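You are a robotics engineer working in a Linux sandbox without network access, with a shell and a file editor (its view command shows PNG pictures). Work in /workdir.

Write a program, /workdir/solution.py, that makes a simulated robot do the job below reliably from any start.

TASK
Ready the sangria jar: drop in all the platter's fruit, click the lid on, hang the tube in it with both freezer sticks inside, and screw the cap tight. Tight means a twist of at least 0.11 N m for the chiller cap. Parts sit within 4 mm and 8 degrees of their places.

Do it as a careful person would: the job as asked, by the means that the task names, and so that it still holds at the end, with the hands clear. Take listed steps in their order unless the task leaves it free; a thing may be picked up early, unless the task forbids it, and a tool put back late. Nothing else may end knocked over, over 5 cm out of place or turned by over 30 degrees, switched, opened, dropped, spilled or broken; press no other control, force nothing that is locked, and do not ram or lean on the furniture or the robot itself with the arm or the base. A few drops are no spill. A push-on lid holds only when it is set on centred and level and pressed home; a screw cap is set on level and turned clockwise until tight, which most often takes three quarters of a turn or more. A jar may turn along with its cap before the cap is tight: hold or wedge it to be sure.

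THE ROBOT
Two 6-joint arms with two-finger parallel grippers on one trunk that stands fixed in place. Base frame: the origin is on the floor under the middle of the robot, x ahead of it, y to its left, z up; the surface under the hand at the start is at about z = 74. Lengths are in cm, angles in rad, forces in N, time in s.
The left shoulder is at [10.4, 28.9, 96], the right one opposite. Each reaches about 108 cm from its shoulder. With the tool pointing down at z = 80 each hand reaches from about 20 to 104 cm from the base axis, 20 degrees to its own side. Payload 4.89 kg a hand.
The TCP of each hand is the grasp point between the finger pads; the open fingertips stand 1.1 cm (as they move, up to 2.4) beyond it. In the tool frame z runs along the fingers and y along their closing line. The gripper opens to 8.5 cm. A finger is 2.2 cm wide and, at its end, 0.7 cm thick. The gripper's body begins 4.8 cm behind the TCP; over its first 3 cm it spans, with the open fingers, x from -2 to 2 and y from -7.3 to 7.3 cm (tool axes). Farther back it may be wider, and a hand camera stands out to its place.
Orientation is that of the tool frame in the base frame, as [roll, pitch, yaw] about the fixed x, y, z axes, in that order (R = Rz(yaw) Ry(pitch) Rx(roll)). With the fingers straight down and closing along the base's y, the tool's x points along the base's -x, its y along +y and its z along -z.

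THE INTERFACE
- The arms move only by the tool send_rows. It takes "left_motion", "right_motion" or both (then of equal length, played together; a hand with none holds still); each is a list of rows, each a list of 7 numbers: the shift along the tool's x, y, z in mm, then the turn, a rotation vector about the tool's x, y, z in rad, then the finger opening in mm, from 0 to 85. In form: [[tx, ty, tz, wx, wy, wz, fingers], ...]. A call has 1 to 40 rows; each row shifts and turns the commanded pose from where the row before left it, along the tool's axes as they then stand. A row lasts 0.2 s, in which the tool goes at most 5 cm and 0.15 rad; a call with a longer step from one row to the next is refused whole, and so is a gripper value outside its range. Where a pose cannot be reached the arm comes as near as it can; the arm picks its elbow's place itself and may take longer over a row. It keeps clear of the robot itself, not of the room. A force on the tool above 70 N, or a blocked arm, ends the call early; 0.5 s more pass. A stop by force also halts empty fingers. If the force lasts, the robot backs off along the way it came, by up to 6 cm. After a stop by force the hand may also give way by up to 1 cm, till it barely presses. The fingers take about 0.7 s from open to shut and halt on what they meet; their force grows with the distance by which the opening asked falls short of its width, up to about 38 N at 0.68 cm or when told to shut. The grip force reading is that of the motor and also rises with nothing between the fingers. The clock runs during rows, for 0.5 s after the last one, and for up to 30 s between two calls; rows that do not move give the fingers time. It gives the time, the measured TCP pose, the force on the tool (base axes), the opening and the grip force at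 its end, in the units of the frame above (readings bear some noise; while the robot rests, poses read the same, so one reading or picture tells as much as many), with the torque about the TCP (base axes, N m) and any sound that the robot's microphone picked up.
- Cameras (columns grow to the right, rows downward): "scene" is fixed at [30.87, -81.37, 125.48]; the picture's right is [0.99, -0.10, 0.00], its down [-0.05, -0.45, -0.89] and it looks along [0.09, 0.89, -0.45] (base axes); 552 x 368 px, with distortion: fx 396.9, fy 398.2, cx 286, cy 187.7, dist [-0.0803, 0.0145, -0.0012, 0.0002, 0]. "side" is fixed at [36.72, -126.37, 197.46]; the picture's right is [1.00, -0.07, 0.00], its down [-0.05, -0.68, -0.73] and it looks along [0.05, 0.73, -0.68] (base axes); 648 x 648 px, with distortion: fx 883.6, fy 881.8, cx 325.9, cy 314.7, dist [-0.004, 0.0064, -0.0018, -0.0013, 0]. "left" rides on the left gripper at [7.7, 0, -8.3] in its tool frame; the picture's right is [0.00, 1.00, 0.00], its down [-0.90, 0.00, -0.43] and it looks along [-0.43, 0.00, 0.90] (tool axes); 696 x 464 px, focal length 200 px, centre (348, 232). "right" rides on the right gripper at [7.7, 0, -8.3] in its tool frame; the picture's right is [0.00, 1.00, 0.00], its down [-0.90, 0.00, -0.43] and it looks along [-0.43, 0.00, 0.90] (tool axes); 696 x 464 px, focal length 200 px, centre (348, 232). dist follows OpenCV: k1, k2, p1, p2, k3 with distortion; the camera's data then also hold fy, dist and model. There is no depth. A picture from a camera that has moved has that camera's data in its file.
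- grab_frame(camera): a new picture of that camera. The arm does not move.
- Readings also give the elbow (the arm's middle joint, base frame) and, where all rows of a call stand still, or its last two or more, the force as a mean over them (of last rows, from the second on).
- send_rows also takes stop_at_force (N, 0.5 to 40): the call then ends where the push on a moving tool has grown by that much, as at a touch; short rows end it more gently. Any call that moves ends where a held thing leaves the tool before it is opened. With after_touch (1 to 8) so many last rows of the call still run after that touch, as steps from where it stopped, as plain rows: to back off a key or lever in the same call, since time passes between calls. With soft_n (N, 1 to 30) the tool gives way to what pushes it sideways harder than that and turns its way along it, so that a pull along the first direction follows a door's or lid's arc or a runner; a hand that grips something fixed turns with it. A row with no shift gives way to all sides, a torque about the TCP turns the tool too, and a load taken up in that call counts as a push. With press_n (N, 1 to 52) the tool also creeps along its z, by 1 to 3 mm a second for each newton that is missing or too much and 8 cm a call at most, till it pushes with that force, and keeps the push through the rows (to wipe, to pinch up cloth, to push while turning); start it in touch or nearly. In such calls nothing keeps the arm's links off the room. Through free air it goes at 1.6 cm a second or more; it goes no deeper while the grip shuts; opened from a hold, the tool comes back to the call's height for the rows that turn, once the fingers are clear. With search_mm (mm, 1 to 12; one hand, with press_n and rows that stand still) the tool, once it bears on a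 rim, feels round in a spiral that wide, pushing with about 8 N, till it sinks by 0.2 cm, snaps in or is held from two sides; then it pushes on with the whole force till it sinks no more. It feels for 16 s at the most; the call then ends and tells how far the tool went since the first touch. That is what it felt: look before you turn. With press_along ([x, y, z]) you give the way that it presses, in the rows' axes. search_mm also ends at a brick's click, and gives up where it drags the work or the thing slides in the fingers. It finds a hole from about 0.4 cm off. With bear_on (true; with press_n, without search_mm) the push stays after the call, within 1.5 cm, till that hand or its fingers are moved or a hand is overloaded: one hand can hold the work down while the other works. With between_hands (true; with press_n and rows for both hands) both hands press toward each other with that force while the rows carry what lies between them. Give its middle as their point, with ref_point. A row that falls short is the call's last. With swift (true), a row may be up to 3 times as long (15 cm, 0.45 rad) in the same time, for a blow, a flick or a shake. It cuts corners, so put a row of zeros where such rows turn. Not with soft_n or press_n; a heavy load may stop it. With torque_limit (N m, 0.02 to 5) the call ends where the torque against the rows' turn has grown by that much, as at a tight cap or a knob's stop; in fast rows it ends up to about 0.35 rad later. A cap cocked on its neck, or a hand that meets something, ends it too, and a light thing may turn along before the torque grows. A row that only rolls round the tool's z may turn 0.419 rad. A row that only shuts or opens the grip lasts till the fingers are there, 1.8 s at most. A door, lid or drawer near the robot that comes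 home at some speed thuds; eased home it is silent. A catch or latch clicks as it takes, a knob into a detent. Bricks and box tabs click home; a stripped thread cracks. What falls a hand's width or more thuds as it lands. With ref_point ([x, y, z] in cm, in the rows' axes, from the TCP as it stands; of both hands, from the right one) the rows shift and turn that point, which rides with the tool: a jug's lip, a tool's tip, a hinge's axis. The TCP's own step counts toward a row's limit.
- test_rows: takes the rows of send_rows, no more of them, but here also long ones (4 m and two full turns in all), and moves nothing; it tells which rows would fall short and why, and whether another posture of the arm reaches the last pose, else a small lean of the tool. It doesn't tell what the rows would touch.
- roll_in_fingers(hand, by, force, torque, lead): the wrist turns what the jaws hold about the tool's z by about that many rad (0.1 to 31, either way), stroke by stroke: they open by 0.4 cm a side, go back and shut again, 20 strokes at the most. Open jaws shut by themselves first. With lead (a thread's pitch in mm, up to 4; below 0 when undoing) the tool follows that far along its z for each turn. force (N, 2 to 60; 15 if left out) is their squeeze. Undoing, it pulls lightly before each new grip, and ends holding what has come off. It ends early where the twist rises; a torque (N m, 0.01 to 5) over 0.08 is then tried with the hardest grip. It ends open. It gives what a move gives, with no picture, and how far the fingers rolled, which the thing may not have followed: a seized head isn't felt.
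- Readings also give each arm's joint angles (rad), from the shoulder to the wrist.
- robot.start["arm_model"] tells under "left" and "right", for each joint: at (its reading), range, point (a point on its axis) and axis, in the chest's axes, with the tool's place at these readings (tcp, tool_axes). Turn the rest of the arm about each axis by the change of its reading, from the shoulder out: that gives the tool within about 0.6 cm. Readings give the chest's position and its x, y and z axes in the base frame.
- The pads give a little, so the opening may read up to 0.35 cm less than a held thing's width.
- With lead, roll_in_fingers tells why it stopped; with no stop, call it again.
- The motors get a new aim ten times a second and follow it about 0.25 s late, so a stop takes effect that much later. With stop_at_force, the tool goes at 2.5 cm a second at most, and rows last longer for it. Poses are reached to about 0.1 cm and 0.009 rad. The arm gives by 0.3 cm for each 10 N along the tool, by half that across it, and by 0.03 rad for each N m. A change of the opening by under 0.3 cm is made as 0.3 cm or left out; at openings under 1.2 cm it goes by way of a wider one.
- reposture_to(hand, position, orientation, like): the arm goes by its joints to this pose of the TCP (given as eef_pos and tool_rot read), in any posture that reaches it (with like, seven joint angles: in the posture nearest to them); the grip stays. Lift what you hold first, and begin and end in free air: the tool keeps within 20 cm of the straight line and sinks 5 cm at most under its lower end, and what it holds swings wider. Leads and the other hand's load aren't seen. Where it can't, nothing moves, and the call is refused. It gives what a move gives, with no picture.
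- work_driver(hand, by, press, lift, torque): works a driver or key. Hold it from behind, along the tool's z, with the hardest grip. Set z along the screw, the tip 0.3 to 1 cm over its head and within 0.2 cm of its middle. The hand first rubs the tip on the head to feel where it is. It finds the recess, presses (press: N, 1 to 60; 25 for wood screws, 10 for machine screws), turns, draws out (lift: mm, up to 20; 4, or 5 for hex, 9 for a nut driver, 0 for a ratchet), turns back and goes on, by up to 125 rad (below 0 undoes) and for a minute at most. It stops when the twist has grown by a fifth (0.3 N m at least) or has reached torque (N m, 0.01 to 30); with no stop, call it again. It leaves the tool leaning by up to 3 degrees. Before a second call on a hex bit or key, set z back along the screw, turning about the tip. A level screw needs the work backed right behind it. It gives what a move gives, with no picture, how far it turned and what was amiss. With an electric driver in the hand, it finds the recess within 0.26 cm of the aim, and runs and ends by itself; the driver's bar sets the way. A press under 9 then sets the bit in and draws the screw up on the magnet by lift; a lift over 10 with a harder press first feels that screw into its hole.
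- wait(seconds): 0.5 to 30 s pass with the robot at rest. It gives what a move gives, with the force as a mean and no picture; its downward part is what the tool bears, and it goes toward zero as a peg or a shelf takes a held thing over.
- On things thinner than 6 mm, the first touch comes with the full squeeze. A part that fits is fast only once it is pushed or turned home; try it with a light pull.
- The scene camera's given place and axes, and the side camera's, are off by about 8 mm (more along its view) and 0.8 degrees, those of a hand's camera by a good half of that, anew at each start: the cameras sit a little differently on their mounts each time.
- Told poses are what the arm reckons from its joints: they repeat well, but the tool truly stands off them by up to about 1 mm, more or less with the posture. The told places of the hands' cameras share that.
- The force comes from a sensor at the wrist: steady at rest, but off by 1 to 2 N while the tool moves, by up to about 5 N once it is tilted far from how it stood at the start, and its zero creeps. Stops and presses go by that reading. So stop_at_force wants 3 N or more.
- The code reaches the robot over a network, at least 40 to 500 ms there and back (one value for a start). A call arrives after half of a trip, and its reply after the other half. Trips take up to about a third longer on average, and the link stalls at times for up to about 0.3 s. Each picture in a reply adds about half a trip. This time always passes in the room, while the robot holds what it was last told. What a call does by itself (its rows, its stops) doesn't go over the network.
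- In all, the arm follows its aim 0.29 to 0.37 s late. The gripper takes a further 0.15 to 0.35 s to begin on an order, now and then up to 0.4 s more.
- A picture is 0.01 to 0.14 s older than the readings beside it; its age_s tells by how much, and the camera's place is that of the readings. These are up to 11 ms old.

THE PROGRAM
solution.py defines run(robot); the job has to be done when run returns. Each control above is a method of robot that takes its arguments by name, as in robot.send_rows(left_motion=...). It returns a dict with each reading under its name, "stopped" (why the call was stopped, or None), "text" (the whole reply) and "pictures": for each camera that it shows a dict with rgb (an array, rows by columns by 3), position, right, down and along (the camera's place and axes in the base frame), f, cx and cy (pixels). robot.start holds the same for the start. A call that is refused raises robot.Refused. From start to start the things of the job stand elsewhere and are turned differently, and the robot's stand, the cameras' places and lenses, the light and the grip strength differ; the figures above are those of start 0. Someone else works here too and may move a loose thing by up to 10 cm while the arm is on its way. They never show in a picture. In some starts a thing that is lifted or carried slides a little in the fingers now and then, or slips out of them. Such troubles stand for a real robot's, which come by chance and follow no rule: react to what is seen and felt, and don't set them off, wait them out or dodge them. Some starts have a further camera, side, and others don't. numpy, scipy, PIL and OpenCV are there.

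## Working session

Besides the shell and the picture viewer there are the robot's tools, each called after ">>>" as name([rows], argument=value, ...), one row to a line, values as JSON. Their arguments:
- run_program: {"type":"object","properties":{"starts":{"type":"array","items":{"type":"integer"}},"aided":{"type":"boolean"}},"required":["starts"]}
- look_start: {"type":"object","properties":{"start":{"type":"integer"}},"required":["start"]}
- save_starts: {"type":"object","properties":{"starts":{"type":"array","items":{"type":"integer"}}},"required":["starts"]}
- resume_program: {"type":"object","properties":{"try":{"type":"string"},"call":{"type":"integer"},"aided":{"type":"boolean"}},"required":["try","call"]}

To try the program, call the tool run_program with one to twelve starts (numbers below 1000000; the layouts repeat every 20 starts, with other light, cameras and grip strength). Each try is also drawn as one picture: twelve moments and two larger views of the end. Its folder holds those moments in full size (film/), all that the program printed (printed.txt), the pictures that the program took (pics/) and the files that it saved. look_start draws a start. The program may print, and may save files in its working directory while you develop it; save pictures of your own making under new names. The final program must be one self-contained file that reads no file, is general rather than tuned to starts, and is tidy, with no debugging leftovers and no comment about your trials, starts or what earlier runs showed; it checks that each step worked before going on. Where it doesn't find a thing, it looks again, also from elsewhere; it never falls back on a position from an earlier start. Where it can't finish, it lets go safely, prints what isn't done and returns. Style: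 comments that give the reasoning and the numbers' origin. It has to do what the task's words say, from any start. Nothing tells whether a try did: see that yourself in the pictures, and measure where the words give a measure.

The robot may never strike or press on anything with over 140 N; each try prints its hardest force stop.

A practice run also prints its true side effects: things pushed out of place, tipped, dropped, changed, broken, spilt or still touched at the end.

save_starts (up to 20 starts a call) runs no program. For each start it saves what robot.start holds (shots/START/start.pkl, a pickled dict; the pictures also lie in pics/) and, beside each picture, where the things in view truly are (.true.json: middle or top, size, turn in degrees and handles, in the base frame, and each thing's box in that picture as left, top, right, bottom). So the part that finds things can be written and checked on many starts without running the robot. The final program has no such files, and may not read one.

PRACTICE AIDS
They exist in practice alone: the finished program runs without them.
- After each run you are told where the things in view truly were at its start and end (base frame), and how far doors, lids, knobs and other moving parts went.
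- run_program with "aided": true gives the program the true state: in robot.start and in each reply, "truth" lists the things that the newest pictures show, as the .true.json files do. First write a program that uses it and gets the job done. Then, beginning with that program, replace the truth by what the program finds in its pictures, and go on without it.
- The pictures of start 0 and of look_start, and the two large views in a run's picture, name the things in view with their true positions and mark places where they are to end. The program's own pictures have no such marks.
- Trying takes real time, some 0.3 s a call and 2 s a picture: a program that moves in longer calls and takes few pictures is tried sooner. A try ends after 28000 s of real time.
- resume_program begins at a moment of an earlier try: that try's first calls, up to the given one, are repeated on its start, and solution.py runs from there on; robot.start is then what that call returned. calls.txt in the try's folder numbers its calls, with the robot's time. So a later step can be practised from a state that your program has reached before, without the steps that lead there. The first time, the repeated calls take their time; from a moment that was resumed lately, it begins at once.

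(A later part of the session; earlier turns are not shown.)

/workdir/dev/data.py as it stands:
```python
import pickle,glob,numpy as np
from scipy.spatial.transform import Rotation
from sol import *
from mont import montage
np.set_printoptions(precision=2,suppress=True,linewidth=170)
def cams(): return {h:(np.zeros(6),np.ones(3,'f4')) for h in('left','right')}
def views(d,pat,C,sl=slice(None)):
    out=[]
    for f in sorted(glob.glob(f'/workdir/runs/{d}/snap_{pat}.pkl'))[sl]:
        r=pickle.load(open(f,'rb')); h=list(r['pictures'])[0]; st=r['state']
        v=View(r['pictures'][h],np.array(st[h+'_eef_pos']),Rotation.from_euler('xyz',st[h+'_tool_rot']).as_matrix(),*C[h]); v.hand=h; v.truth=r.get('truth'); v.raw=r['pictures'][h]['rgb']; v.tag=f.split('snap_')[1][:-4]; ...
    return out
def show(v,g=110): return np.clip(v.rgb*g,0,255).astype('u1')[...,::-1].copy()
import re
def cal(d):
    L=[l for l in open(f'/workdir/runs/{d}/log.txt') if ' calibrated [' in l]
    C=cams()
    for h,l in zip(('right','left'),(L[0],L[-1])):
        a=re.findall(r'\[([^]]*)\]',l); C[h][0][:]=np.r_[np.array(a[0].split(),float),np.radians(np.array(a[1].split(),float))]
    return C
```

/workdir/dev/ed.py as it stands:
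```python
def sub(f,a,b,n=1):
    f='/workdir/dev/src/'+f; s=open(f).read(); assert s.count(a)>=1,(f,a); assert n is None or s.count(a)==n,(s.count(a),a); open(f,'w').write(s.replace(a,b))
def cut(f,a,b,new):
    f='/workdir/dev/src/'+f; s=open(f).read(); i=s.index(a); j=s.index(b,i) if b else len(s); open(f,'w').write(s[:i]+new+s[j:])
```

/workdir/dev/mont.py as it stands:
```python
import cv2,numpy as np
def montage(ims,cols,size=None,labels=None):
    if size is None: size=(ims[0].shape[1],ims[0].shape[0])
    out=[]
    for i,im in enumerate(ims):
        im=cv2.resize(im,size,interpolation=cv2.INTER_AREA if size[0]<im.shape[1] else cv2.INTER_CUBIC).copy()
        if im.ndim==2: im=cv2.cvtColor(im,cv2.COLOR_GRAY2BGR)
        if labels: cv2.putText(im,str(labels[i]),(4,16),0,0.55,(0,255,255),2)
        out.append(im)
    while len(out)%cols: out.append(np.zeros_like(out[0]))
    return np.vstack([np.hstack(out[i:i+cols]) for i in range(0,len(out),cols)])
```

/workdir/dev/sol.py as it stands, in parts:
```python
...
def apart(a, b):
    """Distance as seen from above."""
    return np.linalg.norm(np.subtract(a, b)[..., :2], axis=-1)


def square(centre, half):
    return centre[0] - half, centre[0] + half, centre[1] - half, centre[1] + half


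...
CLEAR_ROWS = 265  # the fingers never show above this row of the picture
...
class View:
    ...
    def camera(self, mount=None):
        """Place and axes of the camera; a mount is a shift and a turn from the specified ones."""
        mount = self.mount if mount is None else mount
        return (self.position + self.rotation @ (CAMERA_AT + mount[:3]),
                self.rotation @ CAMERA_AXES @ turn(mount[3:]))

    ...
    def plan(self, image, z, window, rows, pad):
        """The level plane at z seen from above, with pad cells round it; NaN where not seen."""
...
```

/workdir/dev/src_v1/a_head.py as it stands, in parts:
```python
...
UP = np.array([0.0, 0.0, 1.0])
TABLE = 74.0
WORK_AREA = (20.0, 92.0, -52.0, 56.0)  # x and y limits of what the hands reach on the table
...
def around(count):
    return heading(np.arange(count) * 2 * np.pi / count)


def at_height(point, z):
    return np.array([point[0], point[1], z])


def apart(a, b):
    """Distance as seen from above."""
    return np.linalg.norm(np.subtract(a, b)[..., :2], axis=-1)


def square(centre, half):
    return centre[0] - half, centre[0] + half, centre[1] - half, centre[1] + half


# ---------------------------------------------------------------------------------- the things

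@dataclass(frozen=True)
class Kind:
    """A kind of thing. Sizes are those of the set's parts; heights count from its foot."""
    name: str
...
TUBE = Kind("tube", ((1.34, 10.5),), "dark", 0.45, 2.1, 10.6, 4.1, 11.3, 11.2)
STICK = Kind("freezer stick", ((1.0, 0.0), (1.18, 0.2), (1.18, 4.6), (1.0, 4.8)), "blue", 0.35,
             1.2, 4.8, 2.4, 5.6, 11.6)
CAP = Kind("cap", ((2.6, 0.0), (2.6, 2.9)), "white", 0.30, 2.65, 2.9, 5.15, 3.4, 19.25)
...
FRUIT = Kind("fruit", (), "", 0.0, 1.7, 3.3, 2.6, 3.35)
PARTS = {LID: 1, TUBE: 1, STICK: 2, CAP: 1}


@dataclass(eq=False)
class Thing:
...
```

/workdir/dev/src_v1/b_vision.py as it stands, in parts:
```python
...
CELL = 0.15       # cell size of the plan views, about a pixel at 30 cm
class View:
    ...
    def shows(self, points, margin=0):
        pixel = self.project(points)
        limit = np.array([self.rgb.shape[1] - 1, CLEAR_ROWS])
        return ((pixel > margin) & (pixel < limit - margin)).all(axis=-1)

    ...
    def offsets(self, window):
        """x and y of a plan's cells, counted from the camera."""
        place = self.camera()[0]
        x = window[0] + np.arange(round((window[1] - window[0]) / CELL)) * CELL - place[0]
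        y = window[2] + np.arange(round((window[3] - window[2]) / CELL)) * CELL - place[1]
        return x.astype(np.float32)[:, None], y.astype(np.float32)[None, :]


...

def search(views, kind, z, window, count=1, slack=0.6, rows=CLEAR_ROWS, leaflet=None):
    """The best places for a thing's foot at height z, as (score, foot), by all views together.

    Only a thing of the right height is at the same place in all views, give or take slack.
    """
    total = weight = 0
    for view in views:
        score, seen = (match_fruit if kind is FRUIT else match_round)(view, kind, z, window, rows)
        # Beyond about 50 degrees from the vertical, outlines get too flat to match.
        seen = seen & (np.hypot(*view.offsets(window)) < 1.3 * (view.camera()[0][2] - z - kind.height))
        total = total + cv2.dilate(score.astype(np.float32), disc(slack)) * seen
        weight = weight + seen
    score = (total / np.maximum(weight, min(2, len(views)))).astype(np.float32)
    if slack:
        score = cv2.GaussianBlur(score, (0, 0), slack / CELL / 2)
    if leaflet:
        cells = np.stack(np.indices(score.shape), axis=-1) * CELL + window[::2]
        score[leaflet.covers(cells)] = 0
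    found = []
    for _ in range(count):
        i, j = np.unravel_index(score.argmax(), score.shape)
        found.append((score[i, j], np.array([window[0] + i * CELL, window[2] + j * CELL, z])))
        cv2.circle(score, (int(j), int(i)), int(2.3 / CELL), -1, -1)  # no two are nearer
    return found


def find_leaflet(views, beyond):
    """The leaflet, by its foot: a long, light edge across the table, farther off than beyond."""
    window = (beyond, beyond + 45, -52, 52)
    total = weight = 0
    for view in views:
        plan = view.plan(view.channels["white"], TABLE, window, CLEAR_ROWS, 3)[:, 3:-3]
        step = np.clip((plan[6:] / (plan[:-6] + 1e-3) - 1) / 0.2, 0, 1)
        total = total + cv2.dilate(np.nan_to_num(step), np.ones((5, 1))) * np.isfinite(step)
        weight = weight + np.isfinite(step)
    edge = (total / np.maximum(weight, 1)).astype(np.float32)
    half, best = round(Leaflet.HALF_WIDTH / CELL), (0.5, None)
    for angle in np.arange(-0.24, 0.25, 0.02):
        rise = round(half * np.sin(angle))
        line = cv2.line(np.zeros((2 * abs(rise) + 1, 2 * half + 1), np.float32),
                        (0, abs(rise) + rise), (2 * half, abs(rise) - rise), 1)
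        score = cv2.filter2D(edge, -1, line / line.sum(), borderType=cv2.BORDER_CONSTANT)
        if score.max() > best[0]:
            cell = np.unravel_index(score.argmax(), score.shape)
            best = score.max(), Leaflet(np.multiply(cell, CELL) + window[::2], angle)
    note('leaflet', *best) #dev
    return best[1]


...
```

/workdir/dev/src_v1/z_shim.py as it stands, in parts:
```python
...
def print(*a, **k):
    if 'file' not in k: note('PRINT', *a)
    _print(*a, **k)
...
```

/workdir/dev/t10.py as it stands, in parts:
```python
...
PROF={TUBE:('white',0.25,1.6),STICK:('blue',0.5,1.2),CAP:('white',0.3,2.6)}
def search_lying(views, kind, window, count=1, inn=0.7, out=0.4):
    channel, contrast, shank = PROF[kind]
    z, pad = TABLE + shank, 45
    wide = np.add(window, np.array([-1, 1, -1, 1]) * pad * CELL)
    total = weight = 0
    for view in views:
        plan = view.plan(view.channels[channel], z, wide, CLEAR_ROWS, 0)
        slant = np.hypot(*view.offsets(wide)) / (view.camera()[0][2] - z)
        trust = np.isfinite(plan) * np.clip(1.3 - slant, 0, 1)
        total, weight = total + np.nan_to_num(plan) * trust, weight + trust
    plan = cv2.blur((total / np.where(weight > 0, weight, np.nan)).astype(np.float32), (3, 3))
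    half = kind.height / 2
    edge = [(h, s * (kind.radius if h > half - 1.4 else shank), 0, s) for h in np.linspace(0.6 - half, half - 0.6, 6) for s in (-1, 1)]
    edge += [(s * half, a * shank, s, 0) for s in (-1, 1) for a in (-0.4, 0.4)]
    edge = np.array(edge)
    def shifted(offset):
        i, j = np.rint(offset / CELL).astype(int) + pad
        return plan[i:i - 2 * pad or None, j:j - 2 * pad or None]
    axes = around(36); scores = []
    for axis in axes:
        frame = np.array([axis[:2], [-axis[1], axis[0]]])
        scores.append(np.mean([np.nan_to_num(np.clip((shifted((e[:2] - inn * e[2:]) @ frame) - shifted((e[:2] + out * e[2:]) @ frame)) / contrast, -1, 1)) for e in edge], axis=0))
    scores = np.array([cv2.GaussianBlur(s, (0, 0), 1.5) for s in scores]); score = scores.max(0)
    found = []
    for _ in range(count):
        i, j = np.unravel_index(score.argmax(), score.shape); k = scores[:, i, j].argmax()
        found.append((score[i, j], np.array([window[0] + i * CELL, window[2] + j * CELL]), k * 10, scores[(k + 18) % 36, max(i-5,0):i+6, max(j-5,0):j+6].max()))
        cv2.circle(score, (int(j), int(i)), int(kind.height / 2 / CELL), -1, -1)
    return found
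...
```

```bash
cd /workdir/dev; cat > t11.py <<'E'
from data import *
import sol,warnings; warnings.simplefilter('ignore')
sol.CELL=0.05
T={'016_start15':(53.3,-24.5),'016_start17':(43,0.8),'016_start18':(38.5,10.5),'017_start20':(56.6,.5)}
ims=[]
for d,c in T.items():
    C=cal(d); W=square(c,7.5)
    vs=views(d,'*above',C,slice(1,2))+views(d,'*sweep',C,slice(-10,None) if d[2]=='6' else slice(10,40))
    vs=[vs[0]]+sorted(vs[1:],key=lambda v:apart(v.camera()[0],c))[:4]
    for v in vs:
        ims.append(np.clip(np.nan_to_num(v.plan(v.rgb,75.8,W,CLEAR_ROWS,0))*100,0,255).astype('u1')[...,::-1])
cv2.imwrite('a.png',montage(ims,5))
E
python t11.py
```

```text
Traceback (most recent call last):
  File "/workdir/dev/t11.py", line 9, in <module>
    vs=[vs[0]]+sorted(vs[1:],key=lambda v:apart(v.camera()[0],c))[:4]
               ~~~~~~^^^^^^^^^^^^^^^^^^^^^^^^^^^^^^^^^^^^^^^^^^^^
  File "/workdir/dev/t11.py", line 9, in <lambda>
    vs=[vs[0]]+sorted(vs[1:],key=lambda v:apart(v.camera()[0],c))[:4]
                                          ~~~~~^^^^^^^^^^^^^^^^^
  File "/workdir/dev/sol.py", line 49, in apart
    return np.linalg.norm(np.subtract(a, b)[..., :2], axis=-1)
                          ~~~~~~~~~~~^^^^^^
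ValueError: operands could not be broadcast together with shapes (3,) (2,) 
```

View /workdir/dev/a.png

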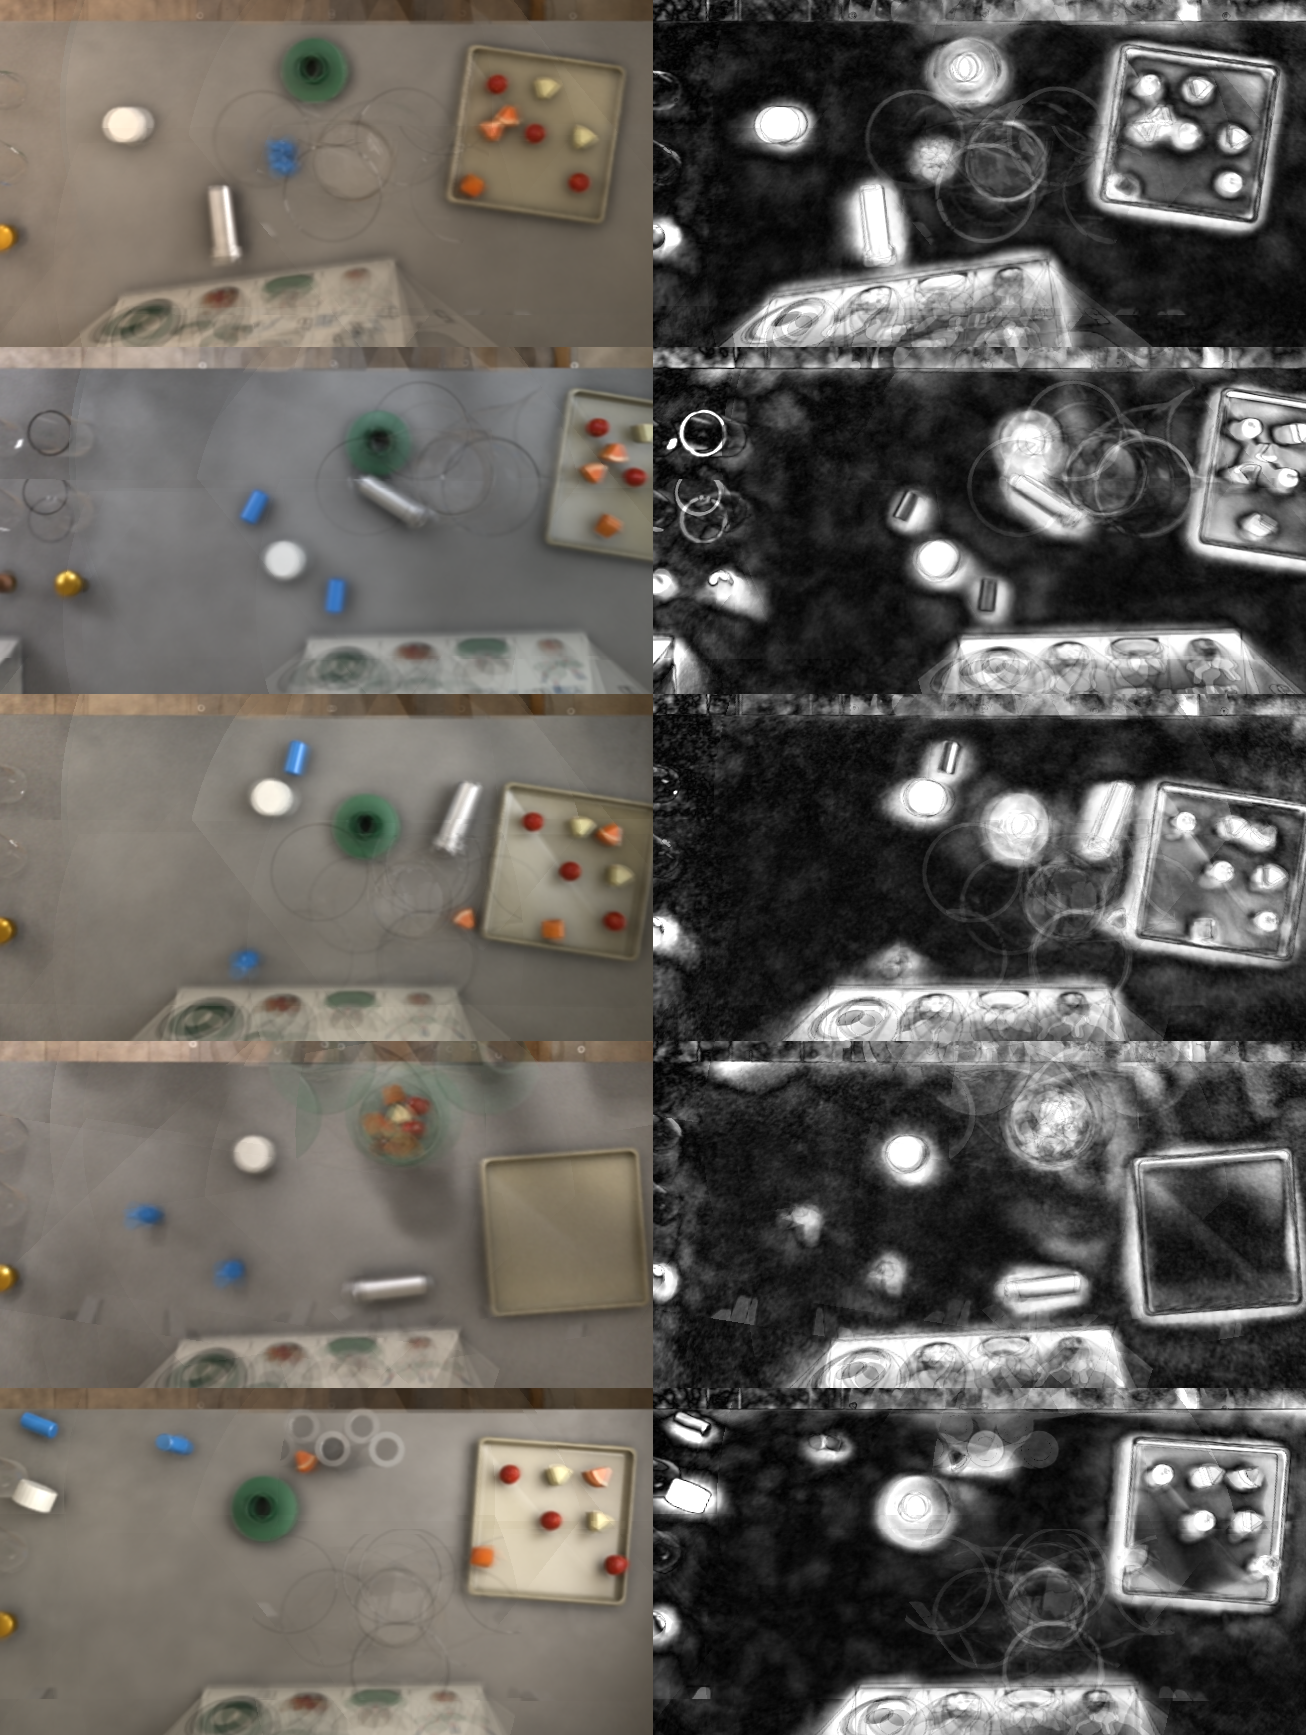

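```bash
cd /workdir/dev; sed -i 's/apart(v.camera()\[0\],c)/apart(v.camera()[0][:2],c)/' t11.py; python t11.py
```

```text
(no output)
```

View /workdir/dev/a.png

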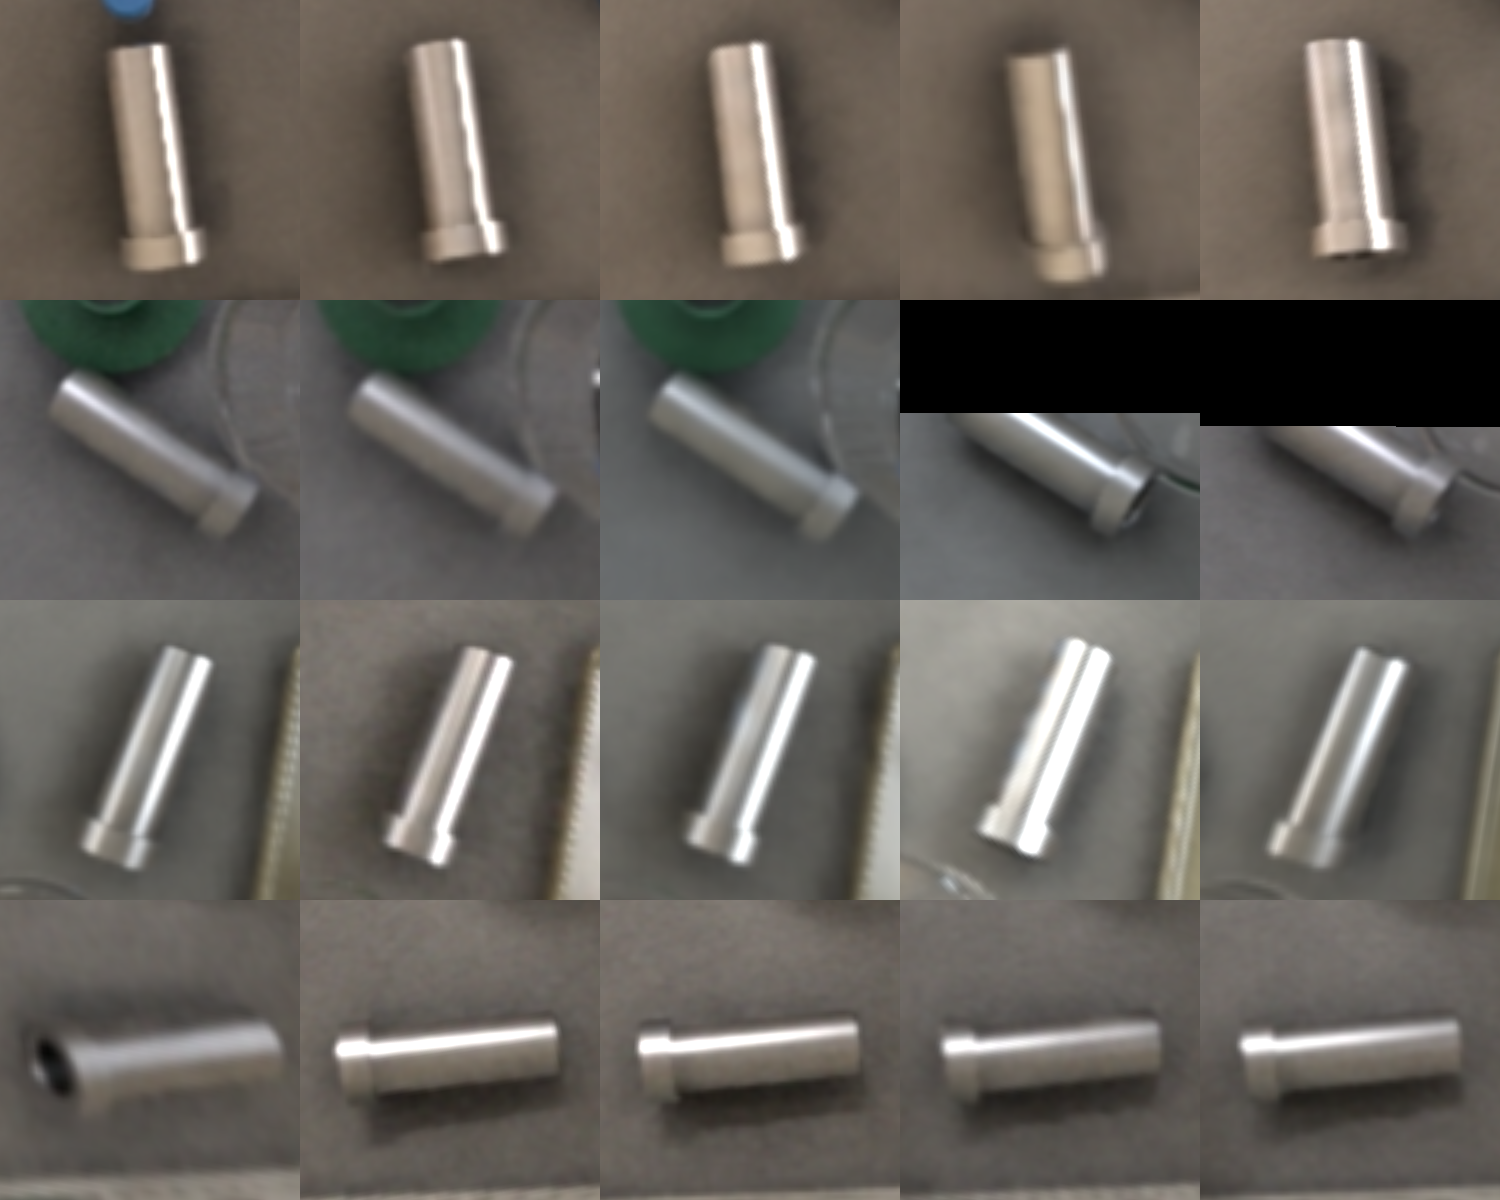

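```bash
cd /workdir/dev; cat > e3.py <<'E'
from ed import *
sub('a_head.py','''PARTS = {''','''# The nearest things of the next job along the table; they are only kept clear of.
GLASS = Kind("glass", ((2.9, 8.5),), "line", 0.10, 3.1, 8.5)
PARTS = {''')
sub('a_head.py','''STICK: 2, CAP: 1}
''','''STICK: 2, CAP: 1}
# The slim parts topple when they fall. Channel, contrast and radius of their shanks:
SHANKS = {TUBE: ("white", 0.25, 1.6), STICK: ("blue", 0.5, 1.2)}
''')
sub('a_head.py','''seen from above


@dataclass(eq=False)
class Leaflet''','''seen from above

    @property
    def lying(self):
        return self.axis[2] < 0.5

    @property
    def middle(self):
        return self.foot + self.axis * self.kind.height / 2


@dataclass(eq=False)
class Leaflet''')
sub('b_vision.py','''def find_leaflet(''','''def search_lying(views, kind, window, count=1):
    """The best places for a slim part on its side, as (score, thing).

    It is so flat that all views show it alike in a plan at the height of its axis.
    """
    channel, contrast, radius = SHANKS[kind]
    z, half, pad = TABLE + radius, kind.height / 2, 45
    wide = np.add(window, np.array([-1, 1, -1, 1]) * pad * CELL)
    total = weight = 0
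    for view in views:
        plan = view.plan(view.channels[channel], z, wide, CLEAR_ROWS, 0)
        slant = np.hypot(*view.offsets(wide)) / (view.camera()[0][2] - z)
        trust = np.isfinite(plan) * np.clip(1.3 - slant, 0, 1)
        total, weight = total + np.nan_to_num(plan) * trust, weight + trust
    plan = cv2.blur((total / np.where(weight > 0, weight, np.nan)).astype(np.float32), (3, 3))

    def shifted(axis, along, across):
        i, j = np.rint((along * axis + across * np.cross(UP, axis))[:2] / CELL).astype(int) + pad
        return plan[i:i - 2 * pad, j:j - 2 * pad]

    # Pairs of points (along, across) just inside and just outside its flanks and ends.
    pairs = [((along, side * (radius - 0.7)), (along, side * (radius + 0.5)))
             for along in np.linspace(0.6 - half, half - 0.6, 6) for side in (-1, 1)]
    pairs += [((end * (half - 0.6), across), (end * (half + 0.4), across))
              for end in (-1, 1) for across in (-0.4 * radius, 0.4 * radius)]
    axes = around(48)[:24]
    scores = np.array([cv2.GaussianBlur(np.mean([
        np.nan_to_num(np.clip((shifted(axis, *inner) - shifted(axis, *outer)) / contrast, -1, 1))
        for inner, outer in pairs], axis=0), (0, 0), 1.5) for axis in axes])
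    found = []
    for score, cell in peaks(scores.max(axis=0), count, half):
        axis = axes[scores[:, cell[0], cell[1]].argmax()]
        # The head is the end at which steel, not shadow, shows beside the shank.
        widening = sum(end * (shifted(axis, end * (half - 0.7), side * (radius + 0.25))
                              - shifted(axis, end * (half - 2.2), side * (radius + 0.25)))[cell]
                       for end in (-1, 1) for side in (-1, 1))
        axis = -axis if widening < 0 else axis
        middle = at_height(np.multiply(cell, CELL) + window[::2], z)
        found.append((score, Thing(kind, middle - half * axis, axis)))
        found[-1][1].widening = abs(widening) #dev
    return found


def find_leaflet(''')
cut('b_vision.py','''    found = []
    for _ in range(count):
        i, j = np.unravel_index(score.argmax(), score.shape)''','def search_lying','''    return [(value, at_height(np.multiply(cell, CELL) + window[::2], z))
            for value, cell in peaks(score, count, 2.3)]  # no two things are nearer


''')
sub('b_vision.py','''def search(views''','''def peaks(score, count, spacing):
    """The highest values of a plan and their cells."""
    for _ in range(count):
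        cell = np.unravel_index(score.argmax(), score.shape)
        yield score[cell], cell
        cv2.circle(score, (int(cell[1]), int(cell[0])), int(spacing / CELL), -1, -1)


def search(views''')
E
python e3.py; python build.py dev; cat > t12.py <<'E'
from data import *
T={'016_start15':(53.3,-24.5,10),'016_start17':(43,0.8,57),'016_start18':(38.5,10.5,-20),'017_start20':(56.6,.5,-86)}
for d,c in T.items():
    C=cal(d); W=square(c,2); cc=np.array([c[0],c[1],0])
    vs=views(d,'*above',C,slice(1,2))+views(d,'*sweep',C,slice(-10,None) if d[2]=='6' else slice(10,40))
    vs=sorted([v for v in vs if v.shows(at_height(cc,75.6),40)],key=lambda v:apart(v.camera()[0],cc))[:7]
    print(d,c)
    for v in [[v] for v in vs]+[vs]:
        s,t=search_lying(v,TUBE,W)[0]
        print('   %4.1f %.2f'%(apart(v[0].camera()[0],cc),s),t.middle[:2]-c[:2],'%4.0f %.2f'%(np.degrees(np.arctan2(t.axis[1],t.axis[0])),t.widening))
for d in ('016_start17','016_start18','017_start20','017_start22'):
    vs=views(d,'*sweep',cal(d),slice(0,5)); print(d,*['%.2f %s'%(s,p[:2]) for s,p in search(vs,GLASS,TABLE,WORK_AREA,5)])
E
python t12.py
```

```text
dev 1118 lines
016_start15 (53.3, -24.5, 10)
    3.8 0.96 [0.4  0.25]    7 0.91
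    6.3 0.98 [-0.2   0.25]    7 0.71
    6.9 0.98 [0.1  0.25]    7 0.74
   18.7 0.95 [1.   0.55]    7 0.44
   23.3 0.98 [-0.35 -0.2 ]    7 1.00
   27.2 0.98 [-0.35 -0.5 ]    7 1.10
   29.6 0.94 [ 0.7 -0.2]    7 0.55
    3.8 1.00 [0.1 0.1]    7 0.72
016_start17 (43, 0.8, 57)
    3.4 0.94 [-0.05  0.1 ]   53 0.38
    6.3 0.92 [0.1 0.1]   53 0.49
    6.7 0.92 [0.25 0.25]   53 0.66
   18.8 0.93 [-0.35 -0.8 ] -128 0.02
   19.5 0.90 [-0.05  0.7 ]   60 0.44
   32.0 0.75 [-0.2 -0.2]   53 0.26
   32.8 0.87 [-0.35  0.1 ]   60 0.08
    3.4 0.90 [-0.2  -0.05]   53 0.32
016_start18 (38.5, 10.5, -20)
    4.0 0.96 [0.25 0.1 ]  -23 0.30
   10.6 0.98 [0.1  0.25]  -23 0.51
   11.2 0.97 [0.1 0.4]  -23 0.46
   13.4 0.99 [-0.35 -0.05]  -23 0.06
   21.0 0.96 [ 0.4  -0.65]  -23 0.31
   30.8 0.98 [-0.5  1. ]  -23 0.72
   42.3 0.95 [0.1  1.15]  -15 0.71
    4.0 0.99 [-0.05  0.25]  -23 0.27
017_start20 (56.6, 0.5, -86)
    3.6 0.90 [ 0.25 -0.05]  -83 0.44
    4.4 0.90 [0.25 0.1 ]  -83 0.61
    4.5 0.93 [0.25 0.1 ]  -83 0.63
    4.5 0.92 [0.1 0.1]  -83 0.51
    7.0 0.90 [0.1 0.1]  -83 0.41
    7.1 0.91 [-0.05 -0.05]  -83 0.30
   15.1 0.90 [ 0.25 -0.95]  -90 0.39
    3.6 0.91 [ 0.1  -0.05]  -83 0.37
016_start17 0.71 [ 44.6 -47.5] 0.52 [66.2  3.8] 0.52 [65.6  -7.15] 0.49 [67.25 -5.5 ] 0.46 [36.2 24.2]
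016_start18 0.56 [ 66.2 -16. ] 0.55 [ 66.8 -25.3] 0.51 [ 69.5  -23.65] 0.50 [68.15 -7.6 ] 0.49 [40.1 16.7]
017_start20 0.58 [ 66.95 -25.3 ] 0.55 [ 66.5 -15.7] 0.49 [67.7   2.45] 0.48 [ 69.2  -24.85] 0.47 [ 66.05 -23.2 ]
017_start22 0.56 [ 65.45 -18.4 ] 0.49 [66.05 -8.65] 0.45 [ 65.3  -16.15] 0.45 [ 67.7  -18.25] 0.43 [37.7  21.65]
```

```bash
cd /workdir/dev; wc -l src/*.py; cat build.py; cat src/a_head.py
```

```text
  125 src/a_head.py
  357 src/b_vision.py
  152 src/c_arm.py
  449 src/d_job.py
   35 src/z_shim.py
 1118 total
import sys,glob,re
mode=sys.argv[1] if len(sys.argv)>1 else 'dev'
s=''.join(open(f).read() for f in sorted(glob.glob('/workdir/dev/src/[a-y]_*.py')))
if mode=='final': s=''.join(l for l in s.splitlines(True) if not l.rstrip().endswith('#dev'))
else: s+=open('/workdir/dev/src/z_shim.py').read()
for extra in sys.argv[2:]: s+='\n'+open(extra).read()
open('/workdir/solution.py','w').write(s); compile(s,'s','exec')
open('/workdir/dev/sol.py','w').write(''.join(open(f).read() for f in sorted(glob.glob('/workdir/dev/src/[a-y]_*.py')))+'\ndef note(*a): pass\n')
print(mode,len(s.splitlines()),'lines')
"""Ready the sangria jar: fruit in, lid clicked on, tube hung, sticks in, cap screwed tight.

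Everything is found with the two hand cameras. Apart from the fruit, all things are round and of
known size, so each is found by matching its outline. The cameras' mounts are off by more than the
fits allow (cap 1.5 mm, tube 2 mm), so each is first calibrated on the things themselves.
Every step is checked by touch and by sight, and is done again if the check fails.

Lengths are in cm and angles in rad, in the base frame; only finger openings and rows are in mm.
"""
from dataclasses import dataclass, field

import cv2
import numpy as np
from scipy.optimize import least_squares
from scipy.spatial.transform import Rotation

UP = np.array([0.0, 0.0, 1.0])
TABLE = 74.0
WORK_AREA = (20.0, 92.0, -52.0, 56.0)  # x and y limits of what the hands reach on the table


class Trouble(Exception):
    """A step did not go as planned; looking again and repeating it may help."""


def turn(vector):
    return Rotation.from_rotvec(vector).as_matrix()


def unit(vector):
    return vector / np.linalg.norm(vector, axis=-1, keepdims=True)


def heading(angle):
    """Level unit vector(s) at the given angle(s) from the base's x."""
    return np.stack([np.cos(angle), np.sin(angle), 0 * angle], axis=-1)


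def around(count):
    return heading(np.arange(count) * 2 * np.pi / count)


def at_height(point, z):
    return np.array([point[0], point[1], z])


def apart(a, b):
    """Distance as seen from above."""
    return np.linalg.norm(np.subtract(a, b)[..., :2], axis=-1)


def square(centre, half):
    return centre[0] - half, centre[0] + half, centre[1] - half, centre[1] + half


# ---------------------------------------------------------------------------------- the things

@dataclass(frozen=True)
class Kind:
    """A kind of thing. Sizes are those of the set's parts; heights count from its foot."""
    name: str
    rings: tuple     # (radius, height) of the circles whose common outline a camera matches
    channel: str     # the picture channel in which that outline stands out
    contrast: float  # the step in that channel that counts as a clear edge
    radius: float    # radius and height of the whole thing
    height: float
    width: float = 0.0  # width where it is gripped
    grip: float = 0.0   # height of the TCP for that grip; the tips reach 2.1 to 2.4 below it
    seat: float = 0.0   # height of its foot over the table once it is in place


# Of the clear jar only the rim shows, and of the steel tube only the dark bore.
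JAR = Kind("jar", ((4.54, 18.0),), "line", 0.10, 6.55, 18.0)
LID = Kind("lid", ((4.9, 0.8), (4.9, 1.2)), "green", 0.12, 4.9, 3.2, 4.3, 3.8, 17.2)
TUBE = Kind("tube", ((1.34, 10.5),), "dark", 0.45, 2.1, 10.6, 4.1, 11.3, 11.2)
STICK = Kind("freezer stick", ((1.0, 0.0), (1.18, 0.2), (1.18, 4.6), (1.0, 4.8)), "blue", 0.35,
             1.2, 4.8, 2.4, 5.6, 11.6)
CAP = Kind("cap", ((2.6, 0.0), (2.6, 2.9)), "white", 0.30, 2.65, 2.9, 5.15, 3.4, 19.25)
# Fruit lies on the platter's floor, 0.5 over the table; its grip height clears that floor.
FRUIT = Kind("fruit", (), "", 0.0, 1.7, 3.3, 2.6, 3.35)
# The nearest things of the next job along the table; they are only kept clear of.
GLASS = Kind("glass", ((2.9, 8.5),), "line", 0.10, 3.1, 8.5)
PARTS = {LID: 1, TUBE: 1, STICK: 2, CAP: 1}
# The slim parts topple when they fall. Channel, contrast and radius of their shanks:
SHANKS = {TUBE: ("white", 0.25, 1.6), STICK: ("blue", 0.5, 1.2)}


@dataclass(eq=False)
class Thing:
    kind: Kind
    foot: np.ndarray  # middle of the end that it normally stands on
    axis: np.ndarray = field(default_factory=UP.copy)  # from its foot to its head
    outline: np.ndarray = None  # of fruit: its edge as seen from above

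    @property
    def lying(self):
        return self.axis[2] < 0.5

    @property
    def middle(self):
        return self.foot + self.axis * self.kind.height / 2


@dataclass(eq=False)
class Leaflet:
    """The instructions that stand behind the things: in the way, and full of their likenesses."""
    middle: np.ndarray  # of its front edge on the table
    angle: float        # of the way it leans
    HALF_WIDTH = 21.0
    LEAN = 0.55         # backward, for each cm up

    def depth_and_side(self, points):
        offset = points[..., :2] - self.middle
        return (offset @ heading(self.angle)[:2],
                np.abs(offset @ heading(self.angle + np.pi / 2)[:2]) - self.HALF_WIDTH)

    def covers(self, points):
        depth, side = self.depth_and_side(points)
        return (depth > 0) & (side < 1 + depth / 2)  # its upper part hides more than its foot

    def clearance(self, points):
        depth, side = self.depth_and_side(points)
        return np.maximum(0.88 * (self.LEAN * (points[:, 2] - TABLE) - depth), side).min()
```

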